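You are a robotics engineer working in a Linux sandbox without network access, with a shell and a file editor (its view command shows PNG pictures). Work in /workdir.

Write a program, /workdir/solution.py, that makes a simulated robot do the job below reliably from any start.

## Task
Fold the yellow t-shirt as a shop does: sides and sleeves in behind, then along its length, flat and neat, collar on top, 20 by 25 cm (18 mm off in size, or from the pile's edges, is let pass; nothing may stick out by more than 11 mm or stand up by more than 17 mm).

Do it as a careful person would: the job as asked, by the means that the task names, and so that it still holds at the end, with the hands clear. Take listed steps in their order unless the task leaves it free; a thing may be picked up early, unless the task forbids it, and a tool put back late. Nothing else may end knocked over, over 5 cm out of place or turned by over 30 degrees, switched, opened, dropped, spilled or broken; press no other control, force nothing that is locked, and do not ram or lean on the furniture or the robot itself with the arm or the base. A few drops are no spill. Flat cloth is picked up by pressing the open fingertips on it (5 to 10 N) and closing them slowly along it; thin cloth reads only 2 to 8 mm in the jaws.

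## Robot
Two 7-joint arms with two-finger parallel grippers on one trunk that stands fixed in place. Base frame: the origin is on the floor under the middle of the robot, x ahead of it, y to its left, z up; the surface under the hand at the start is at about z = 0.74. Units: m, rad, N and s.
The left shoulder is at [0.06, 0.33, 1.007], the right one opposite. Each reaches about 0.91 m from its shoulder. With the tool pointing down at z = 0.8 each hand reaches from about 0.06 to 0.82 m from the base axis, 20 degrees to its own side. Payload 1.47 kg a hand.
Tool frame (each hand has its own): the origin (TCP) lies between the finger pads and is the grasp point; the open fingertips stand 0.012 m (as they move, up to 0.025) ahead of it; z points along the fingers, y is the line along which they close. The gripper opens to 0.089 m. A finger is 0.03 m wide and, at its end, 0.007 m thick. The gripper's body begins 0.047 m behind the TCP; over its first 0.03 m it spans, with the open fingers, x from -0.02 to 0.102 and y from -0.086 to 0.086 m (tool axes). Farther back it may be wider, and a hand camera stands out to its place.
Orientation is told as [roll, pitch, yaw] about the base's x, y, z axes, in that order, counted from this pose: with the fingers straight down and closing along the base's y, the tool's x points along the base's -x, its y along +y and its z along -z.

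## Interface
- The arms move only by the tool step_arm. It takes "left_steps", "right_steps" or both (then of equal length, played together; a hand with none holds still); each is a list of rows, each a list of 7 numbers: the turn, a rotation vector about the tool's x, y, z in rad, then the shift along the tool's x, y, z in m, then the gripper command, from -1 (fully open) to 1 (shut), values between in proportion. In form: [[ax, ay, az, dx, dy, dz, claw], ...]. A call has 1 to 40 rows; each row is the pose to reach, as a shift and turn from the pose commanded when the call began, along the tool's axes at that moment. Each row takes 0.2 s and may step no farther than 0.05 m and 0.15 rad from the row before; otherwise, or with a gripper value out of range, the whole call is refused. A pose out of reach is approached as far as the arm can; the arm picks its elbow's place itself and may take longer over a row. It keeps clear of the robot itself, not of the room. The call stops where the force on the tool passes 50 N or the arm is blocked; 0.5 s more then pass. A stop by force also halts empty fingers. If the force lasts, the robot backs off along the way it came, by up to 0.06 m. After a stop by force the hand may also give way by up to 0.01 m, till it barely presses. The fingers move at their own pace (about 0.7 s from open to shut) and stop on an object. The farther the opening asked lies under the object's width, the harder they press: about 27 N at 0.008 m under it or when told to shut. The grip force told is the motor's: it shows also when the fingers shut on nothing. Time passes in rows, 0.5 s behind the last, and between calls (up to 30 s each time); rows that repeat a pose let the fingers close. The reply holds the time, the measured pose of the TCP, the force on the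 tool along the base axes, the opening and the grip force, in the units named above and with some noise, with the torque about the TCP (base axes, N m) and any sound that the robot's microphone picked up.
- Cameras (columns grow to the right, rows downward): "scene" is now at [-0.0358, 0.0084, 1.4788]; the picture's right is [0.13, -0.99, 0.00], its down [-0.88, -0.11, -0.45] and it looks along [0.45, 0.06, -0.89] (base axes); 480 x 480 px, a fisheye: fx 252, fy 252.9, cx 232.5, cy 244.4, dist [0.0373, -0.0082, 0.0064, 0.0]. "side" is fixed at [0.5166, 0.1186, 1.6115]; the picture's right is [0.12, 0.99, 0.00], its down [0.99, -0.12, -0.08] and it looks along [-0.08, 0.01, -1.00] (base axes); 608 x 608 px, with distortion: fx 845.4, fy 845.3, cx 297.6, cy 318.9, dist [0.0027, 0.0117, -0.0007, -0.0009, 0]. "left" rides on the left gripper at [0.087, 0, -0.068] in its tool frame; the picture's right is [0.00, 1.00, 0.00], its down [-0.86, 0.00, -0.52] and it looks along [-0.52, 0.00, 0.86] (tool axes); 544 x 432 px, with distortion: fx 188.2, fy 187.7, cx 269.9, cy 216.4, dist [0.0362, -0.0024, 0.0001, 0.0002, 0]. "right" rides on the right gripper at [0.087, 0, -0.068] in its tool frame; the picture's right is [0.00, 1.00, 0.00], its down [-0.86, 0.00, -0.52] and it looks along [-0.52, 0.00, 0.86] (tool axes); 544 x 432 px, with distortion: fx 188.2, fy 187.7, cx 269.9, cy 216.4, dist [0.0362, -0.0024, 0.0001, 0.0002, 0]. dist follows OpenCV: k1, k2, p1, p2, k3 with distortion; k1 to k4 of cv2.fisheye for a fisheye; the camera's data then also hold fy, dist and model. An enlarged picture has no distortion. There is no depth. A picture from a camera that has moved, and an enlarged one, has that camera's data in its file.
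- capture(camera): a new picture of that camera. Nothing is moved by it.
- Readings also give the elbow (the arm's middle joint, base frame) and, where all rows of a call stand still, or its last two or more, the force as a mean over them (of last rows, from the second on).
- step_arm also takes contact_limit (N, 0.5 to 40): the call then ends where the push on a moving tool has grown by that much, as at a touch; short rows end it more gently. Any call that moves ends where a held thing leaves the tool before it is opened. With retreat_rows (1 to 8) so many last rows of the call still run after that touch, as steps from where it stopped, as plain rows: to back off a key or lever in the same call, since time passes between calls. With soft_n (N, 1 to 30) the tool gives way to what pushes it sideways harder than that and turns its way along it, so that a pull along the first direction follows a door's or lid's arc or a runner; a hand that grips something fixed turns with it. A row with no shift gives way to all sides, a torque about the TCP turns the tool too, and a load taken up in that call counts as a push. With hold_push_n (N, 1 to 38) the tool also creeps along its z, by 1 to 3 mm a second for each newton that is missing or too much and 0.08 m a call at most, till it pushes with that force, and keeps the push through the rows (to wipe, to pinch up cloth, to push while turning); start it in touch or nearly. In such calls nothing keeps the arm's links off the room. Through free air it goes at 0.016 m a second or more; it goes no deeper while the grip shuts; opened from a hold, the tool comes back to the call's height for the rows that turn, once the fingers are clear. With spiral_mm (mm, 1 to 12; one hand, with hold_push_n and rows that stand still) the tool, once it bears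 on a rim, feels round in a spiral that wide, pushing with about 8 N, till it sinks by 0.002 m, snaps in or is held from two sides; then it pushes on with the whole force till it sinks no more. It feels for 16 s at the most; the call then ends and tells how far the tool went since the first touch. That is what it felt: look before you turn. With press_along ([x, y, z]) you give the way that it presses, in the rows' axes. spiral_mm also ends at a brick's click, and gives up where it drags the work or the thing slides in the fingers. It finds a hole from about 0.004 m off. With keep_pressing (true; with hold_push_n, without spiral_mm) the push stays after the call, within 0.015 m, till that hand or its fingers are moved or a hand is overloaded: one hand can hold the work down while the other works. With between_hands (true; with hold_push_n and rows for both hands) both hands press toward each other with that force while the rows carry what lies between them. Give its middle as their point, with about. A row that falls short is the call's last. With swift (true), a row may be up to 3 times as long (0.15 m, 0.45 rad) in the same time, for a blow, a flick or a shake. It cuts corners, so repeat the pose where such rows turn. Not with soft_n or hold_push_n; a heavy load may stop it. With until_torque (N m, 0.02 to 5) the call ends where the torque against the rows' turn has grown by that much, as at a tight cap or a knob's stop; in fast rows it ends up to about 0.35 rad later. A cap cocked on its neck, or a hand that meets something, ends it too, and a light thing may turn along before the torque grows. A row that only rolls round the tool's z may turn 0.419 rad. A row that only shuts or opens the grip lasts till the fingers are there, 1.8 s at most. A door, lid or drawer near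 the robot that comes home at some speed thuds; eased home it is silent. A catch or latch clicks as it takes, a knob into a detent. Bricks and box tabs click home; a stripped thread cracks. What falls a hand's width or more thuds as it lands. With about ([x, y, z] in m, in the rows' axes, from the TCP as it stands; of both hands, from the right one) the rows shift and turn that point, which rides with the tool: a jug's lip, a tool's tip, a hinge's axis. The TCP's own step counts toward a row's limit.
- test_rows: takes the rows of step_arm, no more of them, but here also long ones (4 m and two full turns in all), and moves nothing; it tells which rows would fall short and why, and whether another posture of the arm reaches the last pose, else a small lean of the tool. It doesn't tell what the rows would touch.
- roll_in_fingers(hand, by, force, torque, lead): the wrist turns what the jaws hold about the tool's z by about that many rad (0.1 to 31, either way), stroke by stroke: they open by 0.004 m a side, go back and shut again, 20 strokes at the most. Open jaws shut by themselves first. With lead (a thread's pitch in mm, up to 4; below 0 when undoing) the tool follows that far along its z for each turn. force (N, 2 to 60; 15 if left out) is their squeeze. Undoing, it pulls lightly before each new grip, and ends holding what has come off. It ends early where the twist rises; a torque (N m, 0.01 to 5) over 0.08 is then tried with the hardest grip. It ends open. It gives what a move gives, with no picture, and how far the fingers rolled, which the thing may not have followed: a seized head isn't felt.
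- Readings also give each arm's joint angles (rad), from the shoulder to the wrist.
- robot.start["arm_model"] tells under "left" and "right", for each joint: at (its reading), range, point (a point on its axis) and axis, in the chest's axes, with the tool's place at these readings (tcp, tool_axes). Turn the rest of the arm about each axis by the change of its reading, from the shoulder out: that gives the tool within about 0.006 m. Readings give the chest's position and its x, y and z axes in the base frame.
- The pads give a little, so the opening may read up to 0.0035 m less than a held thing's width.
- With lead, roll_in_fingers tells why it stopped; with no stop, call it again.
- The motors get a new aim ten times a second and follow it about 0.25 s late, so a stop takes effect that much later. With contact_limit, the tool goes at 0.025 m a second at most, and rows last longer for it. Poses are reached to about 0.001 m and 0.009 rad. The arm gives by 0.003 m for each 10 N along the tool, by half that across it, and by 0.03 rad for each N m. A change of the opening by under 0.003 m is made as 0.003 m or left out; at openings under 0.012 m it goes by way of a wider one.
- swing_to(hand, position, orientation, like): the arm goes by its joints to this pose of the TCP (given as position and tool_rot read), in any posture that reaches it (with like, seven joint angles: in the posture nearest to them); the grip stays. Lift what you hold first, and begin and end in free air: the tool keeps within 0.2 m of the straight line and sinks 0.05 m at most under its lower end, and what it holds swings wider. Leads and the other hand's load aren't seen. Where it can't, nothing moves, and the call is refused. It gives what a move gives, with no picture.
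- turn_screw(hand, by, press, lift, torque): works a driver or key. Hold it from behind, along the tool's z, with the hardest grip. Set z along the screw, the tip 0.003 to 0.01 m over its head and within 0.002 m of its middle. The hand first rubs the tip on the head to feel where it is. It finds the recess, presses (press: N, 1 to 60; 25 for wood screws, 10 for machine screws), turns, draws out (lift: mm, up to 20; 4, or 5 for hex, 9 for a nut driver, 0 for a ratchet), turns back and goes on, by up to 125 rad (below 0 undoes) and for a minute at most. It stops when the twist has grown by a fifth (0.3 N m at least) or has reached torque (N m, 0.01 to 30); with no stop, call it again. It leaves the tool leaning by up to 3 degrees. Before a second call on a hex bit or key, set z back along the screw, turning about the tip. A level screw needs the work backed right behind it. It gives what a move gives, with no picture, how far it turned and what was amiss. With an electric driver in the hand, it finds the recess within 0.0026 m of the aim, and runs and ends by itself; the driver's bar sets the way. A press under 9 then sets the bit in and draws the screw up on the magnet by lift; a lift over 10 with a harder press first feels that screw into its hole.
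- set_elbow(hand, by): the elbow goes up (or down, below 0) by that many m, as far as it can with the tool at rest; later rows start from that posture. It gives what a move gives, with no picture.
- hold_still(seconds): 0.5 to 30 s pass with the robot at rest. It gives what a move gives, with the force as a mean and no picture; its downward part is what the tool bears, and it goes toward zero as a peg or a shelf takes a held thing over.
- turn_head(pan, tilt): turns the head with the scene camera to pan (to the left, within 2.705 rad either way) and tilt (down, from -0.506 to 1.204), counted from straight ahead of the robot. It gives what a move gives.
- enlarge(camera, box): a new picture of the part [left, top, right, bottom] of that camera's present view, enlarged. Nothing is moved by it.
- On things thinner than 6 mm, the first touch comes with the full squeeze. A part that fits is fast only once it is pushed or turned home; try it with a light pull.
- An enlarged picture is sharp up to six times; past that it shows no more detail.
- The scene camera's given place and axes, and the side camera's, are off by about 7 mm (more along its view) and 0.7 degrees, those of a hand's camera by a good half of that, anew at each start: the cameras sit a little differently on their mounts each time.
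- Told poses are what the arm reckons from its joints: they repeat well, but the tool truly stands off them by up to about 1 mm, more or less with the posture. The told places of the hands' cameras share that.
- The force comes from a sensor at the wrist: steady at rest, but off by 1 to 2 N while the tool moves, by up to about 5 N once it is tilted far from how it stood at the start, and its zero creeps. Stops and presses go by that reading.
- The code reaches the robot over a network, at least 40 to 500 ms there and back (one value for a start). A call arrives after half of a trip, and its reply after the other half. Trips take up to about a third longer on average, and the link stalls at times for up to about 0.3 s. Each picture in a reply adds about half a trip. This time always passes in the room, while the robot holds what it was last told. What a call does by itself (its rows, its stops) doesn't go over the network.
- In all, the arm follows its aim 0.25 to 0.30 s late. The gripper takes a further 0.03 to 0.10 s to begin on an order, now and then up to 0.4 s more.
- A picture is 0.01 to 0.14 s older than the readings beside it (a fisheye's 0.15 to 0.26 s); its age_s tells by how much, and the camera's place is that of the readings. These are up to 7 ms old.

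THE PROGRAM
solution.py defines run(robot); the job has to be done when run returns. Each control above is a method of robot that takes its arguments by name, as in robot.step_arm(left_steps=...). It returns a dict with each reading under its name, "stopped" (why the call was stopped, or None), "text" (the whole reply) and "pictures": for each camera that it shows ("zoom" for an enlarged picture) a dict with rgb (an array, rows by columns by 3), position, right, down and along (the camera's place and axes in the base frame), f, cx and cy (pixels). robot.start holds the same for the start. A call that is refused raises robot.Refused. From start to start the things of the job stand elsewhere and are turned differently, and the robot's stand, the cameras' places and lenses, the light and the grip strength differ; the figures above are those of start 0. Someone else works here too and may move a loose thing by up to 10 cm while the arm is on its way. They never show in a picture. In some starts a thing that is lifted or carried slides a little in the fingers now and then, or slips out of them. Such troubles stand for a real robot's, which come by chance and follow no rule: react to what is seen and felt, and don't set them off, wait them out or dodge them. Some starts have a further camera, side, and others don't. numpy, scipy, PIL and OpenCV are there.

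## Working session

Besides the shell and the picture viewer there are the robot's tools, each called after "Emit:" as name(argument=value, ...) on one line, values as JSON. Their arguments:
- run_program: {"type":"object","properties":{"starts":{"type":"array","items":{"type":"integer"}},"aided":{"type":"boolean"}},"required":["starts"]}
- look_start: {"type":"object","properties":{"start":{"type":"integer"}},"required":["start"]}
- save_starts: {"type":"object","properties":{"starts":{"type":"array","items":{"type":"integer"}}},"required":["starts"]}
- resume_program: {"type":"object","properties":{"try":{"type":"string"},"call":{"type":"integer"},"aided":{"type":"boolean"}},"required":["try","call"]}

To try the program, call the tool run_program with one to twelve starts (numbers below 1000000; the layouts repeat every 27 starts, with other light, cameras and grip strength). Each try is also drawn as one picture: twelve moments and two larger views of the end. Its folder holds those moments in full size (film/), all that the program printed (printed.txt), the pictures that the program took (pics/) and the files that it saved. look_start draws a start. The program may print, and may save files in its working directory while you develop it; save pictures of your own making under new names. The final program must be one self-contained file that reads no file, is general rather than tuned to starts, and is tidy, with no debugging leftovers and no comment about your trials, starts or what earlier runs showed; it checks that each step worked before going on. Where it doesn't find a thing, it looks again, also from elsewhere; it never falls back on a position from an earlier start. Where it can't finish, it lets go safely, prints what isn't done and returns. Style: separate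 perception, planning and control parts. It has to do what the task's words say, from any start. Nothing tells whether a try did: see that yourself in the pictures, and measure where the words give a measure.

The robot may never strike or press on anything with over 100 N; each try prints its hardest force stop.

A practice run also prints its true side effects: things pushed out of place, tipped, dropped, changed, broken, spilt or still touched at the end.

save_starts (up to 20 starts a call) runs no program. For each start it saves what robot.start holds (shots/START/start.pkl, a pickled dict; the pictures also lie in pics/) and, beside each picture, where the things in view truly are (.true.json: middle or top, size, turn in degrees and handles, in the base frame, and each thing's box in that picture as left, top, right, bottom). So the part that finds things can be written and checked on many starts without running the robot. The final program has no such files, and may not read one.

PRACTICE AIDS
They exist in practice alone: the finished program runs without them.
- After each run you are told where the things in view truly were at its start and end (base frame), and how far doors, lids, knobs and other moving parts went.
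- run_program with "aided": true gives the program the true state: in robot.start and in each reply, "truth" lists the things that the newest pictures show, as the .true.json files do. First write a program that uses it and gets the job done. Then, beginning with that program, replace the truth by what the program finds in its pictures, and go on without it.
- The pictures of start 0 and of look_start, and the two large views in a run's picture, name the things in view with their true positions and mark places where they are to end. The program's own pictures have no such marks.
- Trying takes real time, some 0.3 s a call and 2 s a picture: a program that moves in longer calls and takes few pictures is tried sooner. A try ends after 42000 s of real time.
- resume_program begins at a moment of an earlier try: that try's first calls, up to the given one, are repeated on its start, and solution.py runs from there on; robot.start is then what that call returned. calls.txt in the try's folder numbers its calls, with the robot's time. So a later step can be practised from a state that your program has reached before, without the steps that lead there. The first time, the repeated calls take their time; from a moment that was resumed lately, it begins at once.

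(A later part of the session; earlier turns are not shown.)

Emit:
run_program(starts=[153,154,155,156,157,158,159,160,161,162,164,165])

```text
start 153: the program ran to its end; ended at 797 s after 361 calls; force stops 0; side effects: none; picture: runs/017_start153/film.png
truly, at the start (base frame, m): yellow t-shirt middle [0.464, -0.08, 0.766], its own corners (two of the hem, then the upper outer ends) [[0.409, -0.101, 0.746], [0.437, -0.055, 0.742], [0.473, -0.114, 0.741], [0.469, 0.066, 0.747]], the middle of its top edge [0.506, -0.043, 0.742], 21% lying open
truly, at the end (base frame, m): yellow t-shirt middle [0.48, -0.07, 0.754], its own corners (two of the hem, then the upper outer ends) [[0.526, -0.17, 0.749], [0.474, -0.16, 0.746], [0.503, -0.087, 0.755], [0.464, -0.013, 0.747]], the middle of its top edge [0.503, -0.206, 0.742], 27% lying open
The pile is 0.204 by 0.242 m; 0.003 m sticks out; 0.014 m stands up.
Folding afresh: something stands up.
The pile is 0.201 by 0.245 m; 0.005 m sticks out; 0.021 m stands up.
Folding afresh: something stands up.
The pile is 0.200 by 0.251 m; 0.003 m sticks out; 0.014 m stands up.
Done.

start 154: the program ran to its end; ended at 235 s after 114 calls; force stops 0; side effects: none; picture: runs/017_start154/film.png
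truly, at the start (base frame, m): yellow t-shirt middle [0.579, -0.029, 0.766], its own corners (two of the hem, then the upper outer ends) [[0.526, -0.055, 0.746], [0.549, -0.007, 0.742], [0.591, -0.061, 0.741], [0.569, 0.117, 0.747]], the middle of its top edge [0.617, 0.012, 0.742], 20% lying open
truly, at the end (base frame, m): yellow t-shirt middle [0.502, 0.069, 0.753], its own corners (two of the hem, then the upper outer ends) [[0.479, 0.155, 0.747], [0.545, 0.165, 0.748], [0.469, 0.08, 0.754], [0.525, 0.089, 0.76]], the middle of its top edge [0.5, 0.194, 0.742], 27% lying open
The pile is 0.199 by 0.243 m; 0.005 m sticks out; 0.012 m stands up.
Done.

start 155: the program ran to its end; ended at 374 s after 182 calls; force stops 0; side effects: none; picture: runs/017_start155/film.png
truly, at the start (base frame, m): yellow t-shirt middle [0.529, 0.04, 0.766], its own corners (two of the hem, then the upper outer ends) [[0.469, 0.038, 0.746], [0.51, 0.072, 0.742], [0.526, 0.005, 0.741], [0.579, 0.177, 0.747]], the middle of its top edge [0.58, 0.062, 0.742], 20% lying open
truly, at the end (base frame, m): yellow t-shirt middle [0.482, 0.086, 0.754], its own corners (two of the hem, then the upper outer ends) [[0.465, 0.152, 0.746], [0.541, 0.181, 0.748], [0.465, 0.052, 0.752], [0.492, 0.13, 0.756]], the middle of its top edge [0.496, 0.224, 0.742], 29% lying open
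The pile is 0.196 by 0.243 m; 0.006 m sticks out; 0.014 m stands up.
Folding afresh: something stands up.
The pile is 0.205 by 0.255 m; 0.004 m sticks out; 0.009 m stands up.
Done.

start 156: the program ran to its end; ended at 755 s after 363 calls; force stops 0; side effects: none; picture: runs/017_start156/film.png
truly, at the start (base frame, m): yellow t-shirt middle [0.509, 0.091, 0.766], its own corners (two of the hem, then the upper outer ends) [[0.451, 0.078, 0.746], [0.485, 0.12, 0.742], [0.514, 0.057, 0.741], [0.532, 0.236, 0.747]], the middle of its top edge [0.555, 0.123, 0.742], 20% lying open
truly, at the end (base frame, m): yellow t-shirt middle [0.487, -0.057, 0.754], its own corners (two of the hem, then the upper outer ends) [[0.546, -0.151, 0.749], [0.474, -0.162, 0.742], [0.5, -0.062, 0.758], [0.466, -0.042, 0.754]], the middle of its top edge [0.493, -0.194, 0.742], 27% lying open
The pile is 0.200 by 0.252 m; 0.003 m sticks out; 0.016 m stands up.
Folding afresh: something stands up.
The pile is 0.204 by 0.240 m; 0.015 m sticks out; 0.025 m stands up.
Folding afresh: the pile's size is off, something sticks out, something stands up.
Setback: the right hand holds no cloth
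The pile is 0.204 by 0.249 m; 0.010 m sticks out; 0.013 m stands up.
Not done: the pile's size is off.

start 157: the program ran to its end; ended at 379 s after 197 calls; force stops 0; side effects: none; picture: runs/017_start157/film.png
truly, at the start (base frame, m): yellow t-shirt middle [0.549, 0.141, 0.766], its own corners (two of the hem, then the upper outer ends) [[0.498, 0.11, 0.746], [0.517, 0.16, 0.742], [0.564, 0.109, 0.741], [0.526, 0.285, 0.747]], the middle of its top edge [0.583, 0.185, 0.742], 20% lying open
truly, at the end (base frame, m): yellow t-shirt middle [0.478, 0.065, 0.754], its own corners (two of the hem, then the upper outer ends) [[0.461, 0.161, 0.745], [0.52, 0.165, 0.75], [0.446, 0.039, 0.754], [0.499, 0.081, 0.764]], the middle of its top edge [0.488, 0.195, 0.742], 27% lying open
The pile is 0.196 by 0.254 m; 0.006 m sticks out; 0.015 m stands up.
Folding afresh: something stands up.
The pile is 0.199 by 0.249 m; 0.005 m sticks out; 0.011 m stands up.
Done.

start 158: the program ran to its end; ended at 240 s after 115 calls; force stops 0; side effects: none; picture: runs/017_start158/film.png
truly, at the start (base frame, m): yellow t-shirt middle [0.491, -0.022, 0.766], its own corners (two of the hem, then the upper outer ends) [[0.443, -0.056, 0.746], [0.458, -0.005, 0.742], [0.508, -0.052, 0.741], [0.458, 0.12, 0.747]], the middle of its top edge [0.522, 0.024, 0.742], 20% lying open
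truly, at the end (base frame, m): yellow t-shirt middle [0.493, 0.082, 0.754], its own corners (two of the hem, then the upper outer ends) [[0.444, 0.165, 0.745], [0.542, 0.178, 0.748], [0.466, 0.073, 0.745], [0.522, 0.119, 0.762]], the middle of its top edge [0.495, 0.207, 0.742], 27% lying open
The pile is 0.208 by 0.243 m; 0.004 m sticks out; 0.012 m stands up.
Done.

start 159: the program ran to its end; ended at 490 s after 219 calls; force stops 0; side effects: none; picture: runs/017_start159/film.png
truly, at the start (base frame, m): yellow t-shirt middle [0.548, 0.163, 0.766], its own corners (two of the hem, then the upper outer ends) [[0.49, 0.149, 0.746], [0.524, 0.191, 0.742], [0.553, 0.129, 0.741], [0.57, 0.308, 0.747]], the middle of its top edge [0.594, 0.195, 0.742], 20% lying open
truly, at the end (base frame, m): yellow t-shirt middle [0.486, -0.082, 0.754], its own corners (two of the hem, then the upper outer ends) [[0.535, -0.179, 0.746], [0.461, -0.155, 0.746], [0.504, -0.121, 0.75], [0.45, -0.039, 0.757]], the middle of its top edge [0.512, -0.221, 0.742], 27% lying open
The pile is 0.197 by 0.244 m; 0.003 m sticks out; 0.015 m stands up.
Folding afresh: something stands up.
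The pile is 0.197 by 0.258 m; 0.007 m sticks out; 0.010 m stands up.
Done.

start 160: the program ran to its end; ended at 608 s after 282 calls; force stops 0; side effects: none; picture: runs/017_start160/film.png
truly, at the start (base frame, m): yellow t-shirt middle [0.531, -0.013, 0.766], its own corners (two of the hem, then the upper outer ends) [[0.472, -0.019, 0.746], [0.511, 0.018, 0.742], [0.531, -0.048, 0.741], [0.573, 0.127, 0.747]], the middle of its top edge [0.581, 0.012, 0.742], 20% lying open
truly, at the end (base frame, m): yellow t-shirt middle [0.477, 0.067, 0.754], its own corners (two of the hem, then the upper outer ends) [[0.469, 0.152, 0.75], [0.527, 0.155, 0.748], [0.442, 0.072, 0.753], [0.502, 0.09, 0.764]], the middle of its top edge [0.479, 0.187, 0.742], 26% lying open
The pile is 0.193 by 0.251 m; 0.005 m sticks out; 0.014 m stands up.
Folding afresh: something stands up.
The pile is 0.203 by 0.254 m; 0.004 m sticks out; 0.015 m stands up.
Folding afresh: something stands up.
Setback: an arm fell short of its pose
The pile is 0.199 by 0.247 m; 0.005 m sticks out; 0.016 m stands up.
Done.

start 161: the program ran to its end; ended at 772 s after 363 calls; force stops 0; side effects: none; picture: runs/017_start161/film.png
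truly, at the start (base frame, m): yellow t-shirt middle [0.521, 0.274, 0.766], its own corners (two of the hem, then the upper outer ends) [[0.461, 0.275, 0.746], [0.504, 0.307, 0.742], [0.517, 0.239, 0.741], [0.579, 0.408, 0.747]], the middle of its top edge [0.573, 0.293, 0.742], 20% lying open
truly, at the end (base frame, m): yellow t-shirt middle [0.489, -0.072, 0.755], its own corners (two of the hem, then the upper outer ends) [[0.576, -0.17, 0.751], [0.418, -0.147, 0.746], [0.533, -0.116, 0.755], [0.491, -0.038, 0.747]], the middle of its top edge [0.478, -0.193, 0.743], 28% lying open
The pile is 0.204 by 0.255 m; 0.004 m sticks out; 0.015 m stands up.
Folding afresh: something stands up.
Setback: stopped in row 26 (left hand): the held thing left the tool; the commanded pose is now the measured one
The pile is 0.209 by 0.256 m; 0.011 m sticks out; 0.021 m stands up.
Not done: the pile's size is off, something stands up.

start 162: the program ran to its end; ended at 521 s after 265 calls; force stops 0; side effects: none; picture: runs/017_start162/film.png
truly, at the start (base frame, m): yellow t-shirt middle [0.606, 0.206, 0.766], its own corners (two of the hem, then the upper outer ends) [[0.546, 0.207, 0.746], [0.589, 0.239, 0.742], [0.602, 0.171, 0.741], [0.664, 0.34, 0.747]], the middle of its top edge [0.658, 0.225, 0.742], 20% lying open
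truly, at the end (base frame, m): yellow t-shirt middle [0.482, 0.067, 0.754], its own corners (two of the hem, then the upper outer ends) [[0.456, 0.153, 0.747], [0.533, 0.162, 0.748], [0.459, 0.055, 0.75], [0.513, 0.097, 0.761]], the middle of its top edge [0.503, 0.195, 0.742], 27% lying open
The pile is 0.204 by 0.251 m; 0.004 m sticks out; 0.014 m stands up.
Folding afresh: something stands up.
The pile is 0.209 by 0.248 m; 0.005 m sticks out; 0.015 m stands up.
Folding afresh: something stands up.
The pile is 0.200 by 0.247 m; 0.004 m sticks out; 0.009 m stands up.
Done.

start 164: the program ran to its end; ended at 371 s after 196 calls; force stops 0; side effects: none; picture: runs/017_start164/film.png
truly, at the start (base frame, m): yellow t-shirt middle [0.584, -0.057, 0.766], its own corners (two of the hem, then the upper outer ends) [[0.525, -0.065, 0.746], [0.562, -0.027, 0.742], [0.585, -0.092, 0.741], [0.619, 0.085, 0.747]], the middle of its top edge [0.632, -0.03, 0.742], 20% lying open
truly, at the end (base frame, m): yellow t-shirt middle [0.495, 0.08, 0.754], its own corners (two of the hem, then the upper outer ends) [[0.481, 0.155, 0.747], [0.535, 0.168, 0.749], [0.46, 0.083, 0.751], [0.498, 0.109, 0.763]], the middle of its top edge [0.512, 0.211, 0.742], 28% lying open
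The pile is 0.205 by 0.232 m; 0.005 m sticks out; 0.015 m stands up.
Folding afresh: the pile's size is off, something stands up.
The pile is 0.205 by 0.247 m; 0.004 m sticks out; 0.013 m stands up.
Done.

start 165: the program ran to its end; ended at 266 s after 144 calls; force stops 0; side effects: none; picture: runs/017_start165/film.png
truly, at the start (base frame, m): yellow t-shirt middle [0.654, 0.162, 0.766], its own corners (two of the hem, then the upper outer ends) [[0.612, 0.121, 0.746], [0.619, 0.174, 0.742], [0.676, 0.135, 0.741], [0.6, 0.298, 0.747]], the middle of its top edge [0.678, 0.213, 0.742], 20% lying open
truly, at the end (base frame, m): yellow t-shirt middle [0.498, 0.075, 0.754], its own corners (two of the hem, then the upper outer ends) [[0.47, 0.159, 0.747], [0.544, 0.156, 0.749], [0.481, 0.064, 0.746], [0.538, 0.101, 0.76]], the middle of its top edge [0.501, 0.21, 0.742], 27% lying open
The pile is 0.203 by 0.252 m; 0.005 m sticks out; 0.010 m stands up.
Done.
```

```bash
cd /workdir/dev; python t29.py 330 6 017 2>&1 | tail -30
```

```text
start153 enclosing rectangle 201 x 254 mm | top: median 25, 99.9% +15, max +15
start154 enclosing rectangle 206 x 248 mm | top: median 17, 99.9% +12, max +12
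start155 enclosing rectangle 210 x 256 mm | top: median 28, 99.9% +10, max +10
start156 enclosing rectangle 209 x 242 mm | top: median 24, 99.9% +15, max +15
start157 enclosing rectangle 204 x 250 mm | top: median 23, 99.9% +12, max +14
start158 enclosing rectangle 210 x 244 mm | top: median 29, 99.9% +13, max +15
start159 enclosing rectangle 202 x 255 mm | top: median 27, 99.9% +11, max +12
start160 enclosing rectangle 205 x 243 mm | top: median 27, 99.9% +17, max +17
start161 enclosing rectangle 217 x 256 mm | top: median 26, 99.9% +21, max +21
start162 enclosing rectangle 203 x 249 mm | top: median 26, 99.9% +10, max +10
start164 enclosing rectangle 208 x 251 mm | top: median 30, 99.9% +13, max +14
start165 enclosing rectangle 208 x 256 mm | top: median 21, 99.9% +12, max +12
```

```bash
cd /workdir/dev; grep -n "FUSSY\|LAST_FRESH\|MOST_SECONDS" -r src; sed -n '/def inspect/,/^    def /p' src/g_job.py; sed -n '/def pile_faults/,/^def /p' src/e_grips.py
```

```text
grep: src: No such file or directory
sed: can't read src/g_job.py: No such file or directory
sed: can't read src/e_grips.py: No such file or directory
```

View /workdir/dev/t.png

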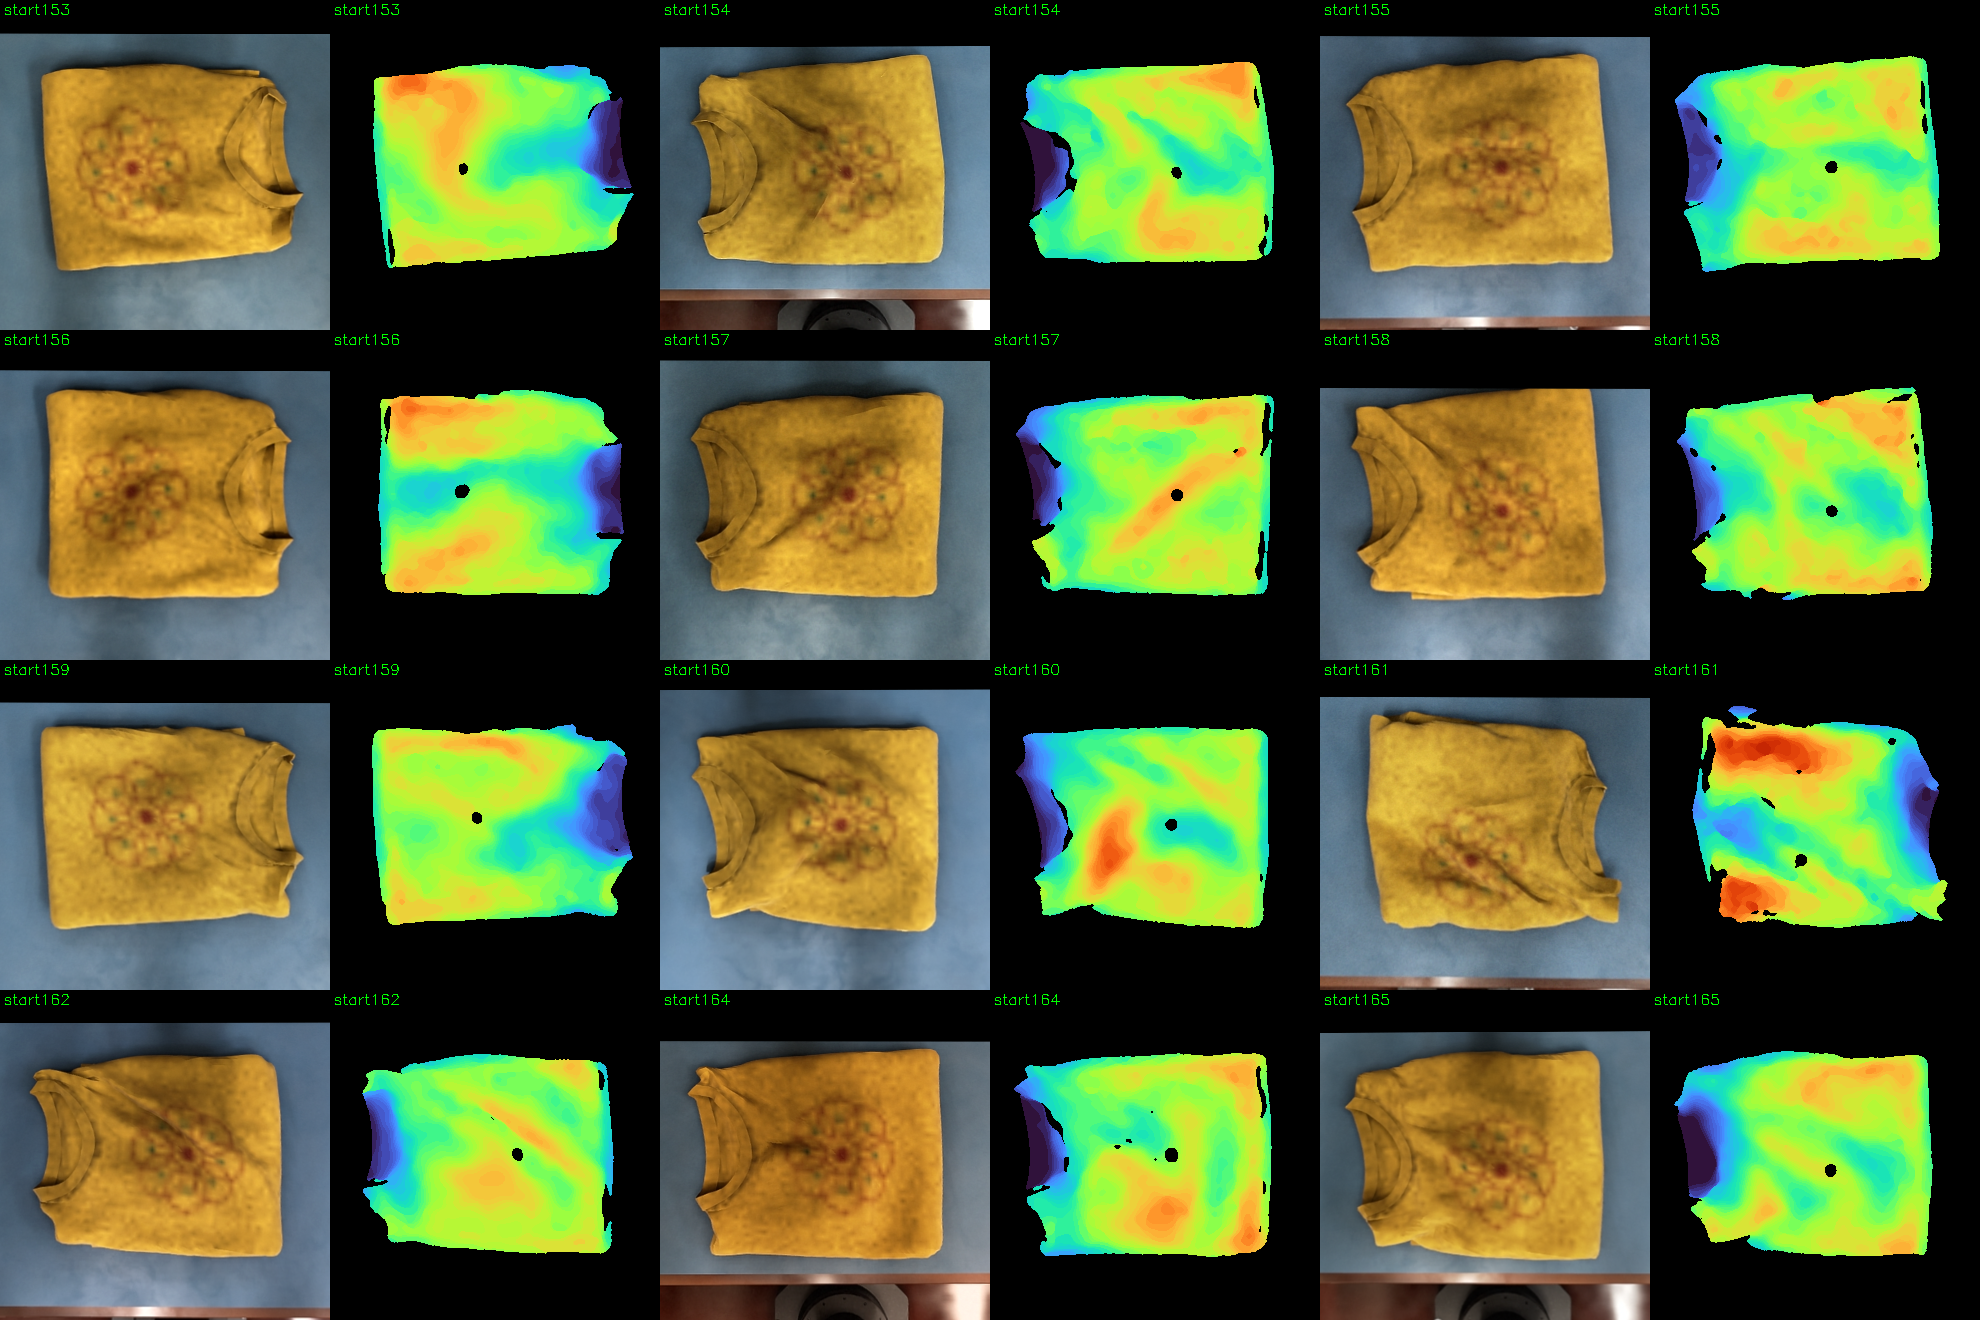

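```bash
cd /workdir; ls; ls src; grep -n "FUSSY\|LAST_FRESH\|MOST_SECONDS" -r src; cat src/g_job.py
```

```text
dev
pics
runs
shots
solution.py
src
start0
a_head.py
b_views.py
c_outline.py
d_poses.py
e_grips.py
f_control.py
g_job.py
src/g_job.py:10:    FUSSY_UNTIL, LAST_FRESH_START, MOST_SECONDS = 520, 720, 1120
src/g_job.py:271:        return pile_faults(outline, box, standing, 0.0035 if self.arms.time < self.FUSSY_UNTIL else 0.0005)
src/g_job.py:280:            if not faults or self.arms.time > self.LAST_FRESH_START:
src/g_job.py:326:            if self.arms.time > self.MOST_SECONDS:


# ======================================================================================
# The job
# ======================================================================================

class Folder:
    """Looks at the shirt, does the step that its state calls for, and looks again."""
    MOST_STEPS, MOST_FLIPS = 50, 4
    FUSSY_UNTIL, LAST_FRESH_START, MOST_SECONDS = 520, 720, 1120
    TAUT_EASE = 0.005
    TRAIL_TWIST = -0.8  # turns the hanging shirt so that it comes down on its flat side
    FOLD_X = 0.41  # where the held side of the shirt is laid down
    STRIP_WIDTH, SIDE_ARC = 0.191, 0.65  # the strip comes out wider by the round of its fold
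    SLEEVE_EXTRA, COLLAR_SPREAD = 0.005, 0.004  # keep the collar's end from narrowing
    OVERHANG, LENGTH_ARC = 0.064, 0.08  # the collar lies beyond the hem to make up the length

    def __init__(self, robot):
        self.robot = robot
        self.arms = Arms(robot)
        self.eyes = Eyes(robot)
        self.table = None
        self.along = None  # from the collar to the hem, once the shirt lies face down
        self.flips_left = self.MOST_FLIPS  # before the shirt is drawn out afresh
        self.openings = 0
        self.alarms = 0  # how often in a row a close look has disagreed with the survey

    # ---- getting ready and looking

    def go_home(self):
        first, second = sorted(HANDS, key=lambda hand: -SIDE[hand] * self.arms.pose[hand][1])
        done = self.arms.swing(first, park_pose(first))
        self.arms.swing(second, park_pose(second))
        if not done:
            self.arms.swing(first, park_pose(first))
        self.arms.park()

    def search_with_head(self, find):
        for pan, tilt in ((0.0, 0.9), (0.5, 0.9), (-0.5, 0.9), (0.0, 1.2), (0.0, 0.6)):
            self.robot.turn_head(pan=pan, tilt=tilt)
            found = find()
            if found is not None:
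                return found
        raise Setback("the table or the shirt is not to be seen")

    def prepare(self):
        """Finds the table, feels its height and calibrates the hands' cameras on its edges."""
        self.go_home()
        table = self.search_with_head(lambda: find_table(self.eyes.picture("scene")))
        heap = self.search_with_head(lambda: self.eyes.from_head(table))
        x = max(table.near + 0.1, 0.42)
        hand = "right" if heap.centre[1] > 0 else "left"
        table.z = self.arms.feel_table(hand, (x, 0.36 * SIDE[hand])) or table.z
        pictures = []
        for ahead, height, yaw, lean in ((0.08, 0.33, 1.2, 0.0), (0.0, 0.15, 1.2, 0.0), (0.0, 0.15, 0.0, 0.3),
                                         (0.0, 0.15, -1.2, 0.0), (0.08, 0.33, -1.2, 0.0), (0.08, 0.36, 0.0, 0.5)):
            self.arms.move({hand: [reachable(hand, make_pose(
                (x + ahead, 0.32 * SIDE[hand]), table.z + height, yaw * SIDE[hand], (lean, 0.0),
                FULL_OPENING))] for hand in HANDS})
            pictures += [(hand, self.eyes.picture(hand)) for hand in HANDS]
        self.eyes.mounts, self.table = calibrate_mounts(pictures, table)

    def look_from_above(self, hand, centre):
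        """The shirt's outline by one hand's camera, which moves on if it is off the mark."""
        other = self.arms.pose[OTHER[hand]]
        for _ in range(2):
            aim = np.array(centre)
            aim[1] = SIDE[hand] * max(SIDE[hand] * aim[1], SIDE[hand] * other[1] + 0.28)
            self.arms.move({hand: [view_pose(hand, aim, self.table.z + 0.52)]})
            outline = self.eyes.from_above(hand, centre, self.table.z + 0.005)
            if outline is None:
                break
            if outline.sure.mean() > 0.93 or distance(outline.centre, centre) < 0.07:
                break
            centre = outline.centre
        if outline is None:
            raise Setback("the shirt is not under the camera")
        return outline

    def survey(self):
        """The outline of the shirt lying free."""
        self.arms.park()
        rough = self.eyes.from_head(self.table) or self.search_with_head(lambda: self.eyes.from_head(self.table))
        centre = (rough.points.min(0) + rough.points.max(0)) / 2
        return self.look_from_above("left" if centre[1] > 0 else "right", centre)

    # ---- taking hold

    def plan_pinches(self, grips):
        if any(grip is None for grip in grips.values()):
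            raise Setback("a place to pinch does not show")
        pinches = {hand: pinch_pose(hand, grip, self.table.z) for hand, grip in grips.items()}
        if any(pinch is None for pinch in pinches.values()):
            raise Setback("a place to pinch is out of reach")
        return pinches

    def confirm(self, hand, grip, outline):
        """The grip as the hovering hand sees it; a Setback if the shirt has been moved."""
        close = self.eyes.close_up(hand, grip.point, self.table.z + 0.004)
        near = [] if close is None else close.points[close.sure & (distance(close.points, grip.point) < 0.07)]
        off = np.median(cKDTree(outline.points).query(near)[0]) if len(near) >= 5 else 0.04
        if off > 0.012 * (1 + self.alarms):
            self.alarms += 1
            raise Setback("the shirt is not where it was seen")
        if close is None:
            return grip
        if grip.at_corner:
            corner = close.corner_near(grip.point, 0.02, 0.3)
            point = corner and corner.point
        else:
            point = close.crossing(grip.point, grip.outward, 0.015)
        return grip if point is None else replace(grip, point=point)

    def take(self, grips, outline, pinches=None):
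        """Pinches the grips; returns by hand the direction from the inner to the outer finger."""
        plan = pinches or self.plan_pinches
        routes = {hand: [park_pose(hand)] for hand in HANDS if not self.arms.holds_cloth(hand)}
        routes.update({hand: [hover_pose(hand, pinch)] for hand, pinch in plan(grips).items()})
        self.arms.move(routes)
        for hand in grips:
            self.arms.unwind(hand, [1.7, np.inf, 1.7] + [np.inf] * 4)
        grips = {hand: self.confirm(hand, grip, outline) for hand, grip in grips.items()}
        self.alarms, lines, missing = 0, {}, grips
        for tries_left in (1, 0):
            pinches = plan(missing)
            lines.update({hand: closing_line(pinches[hand], missing[hand]) for hand in missing})
            self.arms.pinch(pinches, lines)
            missing = {hand: replace(grip, point=grip.point - 0.012 * grip.outward)
                       for hand, grip in missing.items() if not self.arms.holds_cloth(hand)}
            if not missing or not tries_left:
                break
            self.arms.release(dict.fromkeys(missing, np.zeros(2)), lift=0.03)
        self.arms.check_holds(grips)
        return lines

    def carry(self, routes, **options):
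        self.arms.move(routes, **options)
        self.arms.check_holds(routes)

    def pull_taut(self, most):
        """Draws the hands apart until the cloth between them pulls, then eases off."""
        line = unit(middle_and_line(self.arms.pose)[1][:2])

        def apart(by):
            return {hand: [reachable(hand, shifted(self.arms.pose[hand], SIDE[hand] * by * line))]
                    for hand in HANDS}

        if self.arms.move(apart(most), step=0.005, contact_limit=2.0):
            self.carry(apart(-self.TAUT_EASE))

    # ---- opening the heap

    def trail_out(self, hand):
        """Hangs the shirt from one hand and draws it out toward the other hand's side."""
        x, z, side = max(self.table.near + 0.175, 0.50), self.table.z, SIDE[hand]
        stages = ((self.arms.pose[hand][1] * side, 0.22, 0.0), (0.38, 0.50, 1.0), (0.41, 0.63, 1.0),
                  (0.15, 0.33, 1.0), (-0.10, 0.09, 0.5), (-0.21, 0.02, 0.0))
        self.carry({hand: [reachable(hand, make_pose((x, y * side), z + height,
                                                     bearing(hand, (x, y * side)) + twist * self.TRAIL_TWIST))
                           for y, height, twist in stages]})
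        self.arms.release({hand: np.array([0.0, -0.03 * side])})
        return self.look_from_above(hand, (x, 0.05 * side))

    def hang_and_lay(self, lays, y, length, slack):
        """Hangs the shirt from both hands, to either side of `y`, and lays it out toward the robot."""
        heights = {hand: self.table.z + lay.rise + length + 0.05 for hand, lay in lays.items()}
        self.carry(plan_hoist(self.arms.pose, y, heights, {hand: lay.yaw for hand, lay in lays.items()}))
        self.pull_taut(slack)
        self.carry(plan_lay(self.arms.pose, lays, self.table.z, length))

    def open_out(self, outline, hand, grip):
        """Draws the shirt out by one corner, then hangs it by both ends and lays it down."""
        self.along, self.flips_left = None, self.MOST_FLIPS
        for tries_left in (2, 1, 0):
            self.take({hand: grip}, outline)
            outline = self.trail_out(hand)
            way = np.array([0.0, SIDE[hand]])
            grip = corner_grip(farthest_corner(outline, way))
            if np.ptp(outline.points @ way) > 0.45 or not tries_left:
                break
        by_flank, self.openings = self.openings % 3 == 1, self.openings + 1
        self.take(by_hand(end_grips(outline, way, by_flank)), outline)
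        span = distance(*(self.arms.pose[hand][:2] for hand in HANDS))
        lays = dict.fromkeys(HANDS, Lay(max(self.table.near + 0.06, 0.35)))
        self.hang_and_lay(lays, -0.08 * SIDE[hand], 0.42, np.clip((0.6 - span) / 2, 0.01, 0.08))
        self.arms.release({hand: np.array([0.0, 0.035 * SIDE[hand]]) for hand in HANDS})

    # ---- folding

    def lay_by_side(self, outline, fit, face_up):
        """Turns the shirt over. The held side falls on top: from face up, on the back.

        The hem is held farther from the middle than the shoulder, so its hand runs ahead to keep
        the shirt straight, and then turns back to lay that end of the flap."""
        hem = side_grip(outline, fit)
        folds = face_up and is_at_hem(hem, fit)
        spare = 0.0 if folds else TURNING_SHOULDER_U - FOLDING_SHOULDER_U
        hem_hand = "left" if fit.direction((0, 1))[1] > 0 else "right"
        other, side, self.along = OTHER[hem_hand], SIDE[hem_hand], None
        lines = self.take({hem_hand: hem, other: shoulder_grip(outline, fit, FOLDING_SHOULDER_U + spare)}, outline)
        end_x = max(self.table.near + 0.055, self.FOLD_X)
        yaw = self.arms.pose[hem_hand][YAW] - angle_of(lines[hem_hand])
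        lays = {hem_hand: Lay(end_x - HEM_LEAD + spare, HEM_RISE - spare, yaw), other: Lay(end_x)}
        self.hang_and_lay(lays, -0.075 * side * folds, 0.395, 0.04)
        pose = self.arms.pose[hem_hand]
        landing = make_pose(pose[:2] + [HEM_RETURN - 2 * spare, 0.0], self.table.z + 0.018, yaw)
        self.carry({hem_hand: plan_arc(hem_hand, pose, landing, HEM_ARC)[1::2]})
        self.arms.release({hem_hand: np.array([0.03, 0.0]), other: np.array([0.0, -0.035 * side])})
        if folds:
            self.along = np.array([0.0, side])

    def fold_a_side(self, outline, fit):
        """Goes on with a smooth shirt whose far side shows; returns False if it is given up."""
        face_up = outline.shows_print(fit.place(PRINT_MIDDLE))
        begun = self.along is not None and not face_up
        if begun and fit.matched.mean() < 0.52:
            return False
        fold = near_fold(outline, fit, 0.02 if self.flips_left > 2 else 0.03) if begun else None
        if fold is not None and sleeve_grip(outline, fit) is not None and is_at_hem(side_grip(outline, fit), fit):
            self.fold_second_side(outline, fit, *fold)
            return True
        self.flips_left -= not face_up
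        if self.flips_left > 0:
            self.lay_by_side(outline, fit, face_up)
        return self.flips_left > 0

    def fold_second_side(self, outline, fit, near_point, normal):
        """Carries the far sleeve and hem corner over a line parallel to the first fold."""
        self.along = fit.direction((0, 1))
        sleeve, side = sleeve_grip(outline, fit), side_grip(outline, fit)
        grips = by_hand([sleeve, side])
        lines = self.take(grips, outline)
        pleat = np.clip(SLEEVE_TIP[0] - 0.025 - abs(fit.local(sleeve.point)[0]), 0.0, 0.04)
        routes, wipes = {}, {}
        for hand, grip in grips.items():
            pull, height, extra = (pleat, 0.028, self.SLEEVE_EXTRA) if grip is sleeve else (0.0, 0.015, 0.0)
            fold = near_point + (self.STRIP_WIDTH + extra) * normal
            start = shifted(self.arms.pose[hand], pull * normal, 0.012)
            landing, line = flap_landing(start, lines[hand], fold, normal, self.table.z + height)
            routes[hand] = [reachable(hand, start),
                            *plan_arc(hand, start, landing, self.SIDE_ARC * (start[:2] - fold) @ normal)]
            wipes[hand] = -0.035 * line
        self.carry(routes, step=0.03)
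        self.arms.release(wipes)

    def fold_length(self, outline, box):
        """Carries the collar's end over to the hem."""
        far_hand = collar_hand(box)
        offsets = {far_hand: 0.077, OTHER[far_hand]: -0.077}
        grips = {hand: collar_grip(outline, box, offset) for hand, offset in offsets.items()}
        self.take(grips, outline, lambda grips: plan_end_pinches(grips, far_hand, self.table.z))
        fold, routes = box.centre + box.along * self.OVERHANG / 2, {}
        for hand in grips:
            pose = self.arms.pose[hand]
            place = mirrored(pose[:2], fold, box.along) + self.COLLAR_SPREAD * np.sign(offsets[hand]) * box.across
            landing = end_landing(hand, pose, place, self.table.z + 0.022, hand == far_hand)
            routes[hand] = plan_arc(hand, pose, landing, self.LENGTH_ARC)
        self.carry(routes, step=0.035)
        self.arms.release(dict.fromkeys(grips, 0.04 * box.along))
        self.arms.park([OTHER[far_hand]])

    def inspect(self, outline, box):
        """What is amiss with the folded pile, in words."""
        hand, pictures = "left" if box.centre[1] > 0 else "right", []
        for offset in ((0.03, 0.05), (0.03, -0.05), (-0.04, 0.0)):
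            self.arms.move({hand: [view_pose(hand, box.centre + offset, self.table.z + 0.33, lean=0.24)]})
            pictures.append(self.eyes.grain_picture(hand))
        standing = stand_up(pictures, self.table.z, box.centre)
        print(f"The pile is {box.width:.3f} by {box.length - PARALLAX:.3f} m; {box.stick_out:.3f} m sticks out;",
              "its height could not be measured." if standing is None else f"{standing:.3f} m stands up.")
        return pile_faults(outline, box, standing, 0.0035 if self.arms.time < self.FUSSY_UNTIL else 0.0005)

    def step(self):
        """Does the next step; returns True when there is none left."""
        outline = self.survey()
        box = None if self.along is None else fit_box(outline, self.along)
        if is_pile(box):
            box = replace(box, along=-box.along)  # the collar now lies where the hem was
            faults = ", ".join(self.inspect(outline, box))
            if not faults or self.arms.time > self.LAST_FRESH_START:
                print(f"Not done: {faults}." if faults else "Done.")
                return True
            print(f"Folding afresh: {faults}.")
            self.open_out(outline, *undoing_grip(outline, box, self.table))
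        elif is_strip(box):
            self.fold_length(outline, box)
        else:
            fit = fit_pattern(outline)
            if not (far_side_shows(outline, fit) and self.fold_a_side(outline, fit)):
                self.open_out(outline, *outermost_grip(outline, fit, self.table))
        return False

    def let_go(self):
        """Sets down on the table whatever is held, then lifts the hands clear and parks them."""
        arms = self.arms
        held = [hand for hand in HANDS if arms.holds_cloth(hand)]
        shut = [hand for hand in HANDS if hand not in held and arms.pose[hand][OPENING] == 0]
        with suppress(Setback):
            if shut:
                arms.release(dict.fromkeys(shut, np.zeros(2)))
            arms.park([hand for hand in HANDS if hand not in held])
        with suppress(Setback):
            if any(arms.pose[hand][2] > self.table.z + 0.06 for hand in held):
                x = max(self.table.near + 0.15, 0.5)
                arms.move({hand: [make_pose((x, 0.2 * SIDE[hand]), self.table.z + 0.05)] for hand in held})
        with suppress(Setback):
            if held:
                arms.release(dict.fromkeys(held, np.zeros(2)))
        try:
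            arms.park()
        except Setback:
            with suppress(Setback):
                self.go_home()

    def run(self):
        for _ in range(self.MOST_STEPS):
            try:
                if self.table is None:
                    self.prepare()
                if self.step():
                    self.arms.park()
                    return
            except Setback as setback:
                print("Setback:", setback)
                self.let_go()
            if self.arms.time > self.MOST_SECONDS:
                break
        self.let_go()
        print("Not done: the shirt is not folded.")


def run(robot):
    Folder(robot).run()
```

```bash
cd /workdir; sed -n '/def pile_faults/,/^def /p' src/e_grips.py; sed -n '/^def fit_box/,/^def [a-z_]*(/p' src/*.py | head -80; grep -n "PARALLAX" src/*.py; ls runs | tail -5
```

```text
def pile_faults(outline, box, standing, margin):
    """In what a pile misses the task's measures, or comes within `margin` of doing so."""
    size_off = max(abs(box.width - FOLDED_WIDTH), abs(box.length - PARALLAX - FOLDED_LENGTH),
                   box.overall_width - PARALLAX - FOLDED_WIDTH)
    checks = {"the pile's size is off": size_off > SIZE_TOLERANCE - margin,
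              "something sticks out": box.stick_out > STICK_OUT_TOLERANCE - margin / 2,
              "something stands up": standing is not None and standing > STAND_UP_TOLERANCE - margin,
              "the front is not on top": not outline.shows_print(box.centre + 0.03 * box.along)}
    return [fault for fault, found in checks.items() if found]
def fit_box(outline, rough_along):
    """The rectangle that the long sides of a folded shirt run along."""
    angle = angle_of(rough_along)
    for _ in range(3):
        local = (outline.points - outline.centre) @ turn_2d(angle)
        facing = outline.normals @ heading(angle + np.pi / 2)
        sides = [local[side * facing > 0.85] for side in (-1, 1)]
        if min(map(len, sides)) < 10:
            return None
        angle += np.mean([np.polyfit(*side.T, 1)[0] for side in sides])
    low, high = (np.median(side[:, 1]) for side in sides)
    first, last = np.percentile(local[:, 0], [1, 99])
    centre = outline.centre + turn_2d(angle) @ [(first + last) / 2, (low + high) / 2]
    stick_out = max(local[:, 1].max() - high, low - local[:, 1].min())
    return Box(centre, heading(angle), high - low, last - first, stick_out, np.ptp(local[:, 1]))


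def grain(view):
src/e_grips.py:156:PARALLAX = 0.005  # by which a pile's raised ends look farther apart from above than they are
src/e_grips.py:161:    size_off = max(abs(box.width - FOLDED_WIDTH), abs(box.length - PARALLAX - FOLDED_LENGTH),
src/e_grips.py:162:                   box.overall_width - PARALLAX - FOLDED_WIDTH)
src/g_job.py:269:        print(f"The pile is {box.width:.3f} by {box.length - PARALLAX:.3f} m; {box.stick_out:.3f} m sticks out;",
017_start160
017_start161
017_start162
017_start164
017_start165
```

```bash
cd /workdir; for r in $(ls -d runs/*016* runs/*017* 2>/dev/null); do echo $r; ls $r | head -20; done | head -40
```

```text
runs/016_start141
calls.txt
film
film.png
pics
printed.txt
solution.py
runs/016_start142
calls.txt
film
film.png
pics
printed.txt
solution.py
runs/016_start143
calls.txt
film
film.png
pics
printed.txt
solution.py
runs/016_start144
calls.txt
film
film.png
pics
printed.txt
solution.py
runs/016_start145
calls.txt
film
film.png
pics
printed.txt
solution.py
runs/016_start146
calls.txt
film
film.png
pics
```

```bash
cd /workdir; for r in runs/016_start* runs/017_start*; do echo "== $r  t_end=$(tail -1 $r/calls.txt | cut -c1-60)"; cat $r/printed.txt | cut -c1-140; done
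```

```text
== runs/016_start141  t_end=114 206.9 s step_arm
The pile is 0.207 by 0.256 m; 0.003 m sticks out; 0.013 m stands up.
Done.
== runs/016_start142  t_end=362 796.5 s step_arm
The pile is 0.207 by 0.258 m; 0.005 m sticks out; 0.014 m stands up.
Folding afresh: something stands up.
The pile is 0.205 by 0.249 m; 0.007 m sticks out; 0.021 m stands up.
Folding afresh: something stands up.
The pile is 0.201 by 0.238 m; 0.006 m sticks out; 0.013 m stands up.
Done.
== runs/016_start143  t_end=114 237.1 s step_arm
The pile is 0.202 by 0.262 m; 0.005 m sticks out; 0.012 m stands up.
Done.
== runs/016_start144  t_end=284 564.4 s step_arm
The pile is 0.202 by 0.245 m; 0.006 m sticks out; 0.014 m stands up.
Folding afresh: something stands up.
The pile is 0.199 by 0.254 m; 0.006 m sticks out; 0.016 m stands up.
Folding afresh: something stands up.
The pile is 0.196 by 0.264 m; 0.005 m sticks out; 0.010 m stands up.
Done.
== runs/016_start145  t_end=100 240.7 s step_arm
The pile is 0.190 by 0.249 m; 0.006 m sticks out; 0.012 m stands up.
Done.
== runs/016_start146  t_end=355 839.3 s step_arm
The pile is 0.216 by 0.254 m; 0.006 m sticks out; 0.015 m stands up.
Folding afresh: the pile's size is off, something stands up.
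The pile is 0.213 by 0.247 m; 0.007 m sticks out; 0.014 m stands up.
Done.
== runs/016_start147  t_end=428 846.0 s step_arm
The pile is 0.200 by 0.252 m; 0.003 m sticks out; 0.021 m stands up.
Folding afresh: something stands up.
The pile is 0.199 by 0.252 m; 0.006 m sticks out; 0.012 m stands up.
Done.
== runs/016_start148  t_end=114 240.3 s step_arm
The pile is 0.200 by 0.259 m; 0.004 m sticks out; 0.013 m stands up.
Done.
== runs/016_start149  t_end=202 425.9 s step_arm
The pile is 0.202 by 0.256 m; 0.004 m sticks out; 0.016 m stands up.
Folding afresh: something stands up.
The pile is 0.203 by 0.251 m; 0.006 m sticks out; 0.013 m stands up.
Done.
== runs/016_start150  t_end=116 235.7 s step_arm
The pile is 0.204 by 0.237 m; 0.002 m sticks out; 0.012 m stands up.
Done.
== runs/016_start151  t_end=114 253.9 s step_arm
The pile is 0.196 by 0.252 m; 0.004 m sticks out; 0.012 m stands up.
Done.
== runs/016_start152  t_end=116 219.7 s step_arm
The pile is 0.202 by 0.251 m; 0.002 m sticks out; 0.013 m stands up.
Done.
== runs/017_start153  t_end=361 796.8 s step_arm
The pile is 0.204 by 0.242 m; 0.003 m sticks out; 0.014 m stands up.
Folding afresh: something stands up.
The pile is 0.201 by 0.245 m; 0.005 m sticks out; 0.021 m stands up.
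Folding afresh: something stands up.
The pile is 0.200 by 0.251 m; 0.003 m sticks out; 0.014 m stands up.
Done.
== runs/017_start154  t_end=114 234.9 s step_arm
The pile is 0.199 by 0.243 m; 0.005 m sticks out; 0.012 m stands up.
Done.
== runs/017_start155  t_end=182 373.7 s step_arm
The pile is 0.196 by 0.243 m; 0.006 m sticks out; 0.014 m stands up.
Folding afresh: something stands up.
The pile is 0.205 by 0.255 m; 0.004 m sticks out; 0.009 m stands up.
Done.
== runs/017_start156  t_end=363 755.3 s step_arm
The pile is 0.200 by 0.252 m; 0.003 m sticks out; 0.016 m stands up.
Folding afresh: something stands up.
The pile is 0.204 by 0.240 m; 0.015 m sticks out; 0.025 m stands up.
Folding afresh: the pile's size is off, something sticks out, something stands up.
Setback: the right hand holds no cloth
The pile is 0.204 by 0.249 m; 0.010 m sticks out; 0.013 m stands up.
Not done: the pile's size is off.
== runs/017_start157  t_end=197 379.1 s step_arm
The pile is 0.196 by 0.254 m; 0.006 m sticks out; 0.015 m stands up.
Folding afresh: something stands up.
The pile is 0.199 by 0.249 m; 0.005 m sticks out; 0.011 m stands up.
Done.
== runs/017_start158  t_end=115 239.9 s step_arm
The pile is 0.208 by 0.243 m; 0.004 m sticks out; 0.012 m stands up.
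Done.
== runs/017_start159  t_end=219 490.3 s step_arm
The pile is 0.197 by 0.244 m; 0.003 m sticks out; 0.015 m stands up.
Folding afresh: something stands up.
The pile is 0.197 by 0.258 m; 0.007 m sticks out; 0.010 m stands up.
Done.
== runs/017_start160  t_end=282 607.8 s step_arm
The pile is 0.193 by 0.251 m; 0.005 m sticks out; 0.014 m stands up.
Folding afresh: something stands up.
The pile is 0.203 by 0.254 m; 0.004 m sticks out; 0.015 m stands up.
Folding afresh: something stands up.
Setback: an arm fell short of its pose
The pile is 0.199 by 0.247 m; 0.005 m sticks out; 0.016 m stands up.
Done.
== runs/017_start161  t_end=363 772.2 s step_arm
The pile is 0.204 by 0.255 m; 0.004 m sticks out; 0.015 m stands up.
Folding afresh: something stands up.
Setback: stopped in row 26 (left hand): the held thing left the tool; the commanded pose is now the measured one
The pile is 0.209 by 0.256 m; 0.011 m sticks out; 0.021 m stands up.
Not done: the pile's size is off, something stands up.
== runs/017_start162  t_end=265 520.9 s step_arm
The pile is 0.204 by 0.251 m; 0.004 m sticks out; 0.014 m stands up.
Folding afresh: something stands up.
The pile is 0.209 by 0.248 m; 0.005 m sticks out; 0.015 m stands up.
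Folding afresh: something stands up.
The pile is 0.200 by 0.247 m; 0.004 m sticks out; 0.009 m stands up.
Done.
== runs/017_start164  t_end=196 371.3 s step_arm
The pile is 0.205 by 0.232 m; 0.005 m sticks out; 0.015 m stands up.
Folding afresh: the pile's size is off, something stands up.
The pile is 0.205 by 0.247 m; 0.004 m sticks out; 0.013 m stands up.
Done.
== runs/017_start165  t_end=144 266.2 s step_arm
The pile is 0.203 by 0.252 m; 0.005 m sticks out; 0.010 m stands up.
Done.
```

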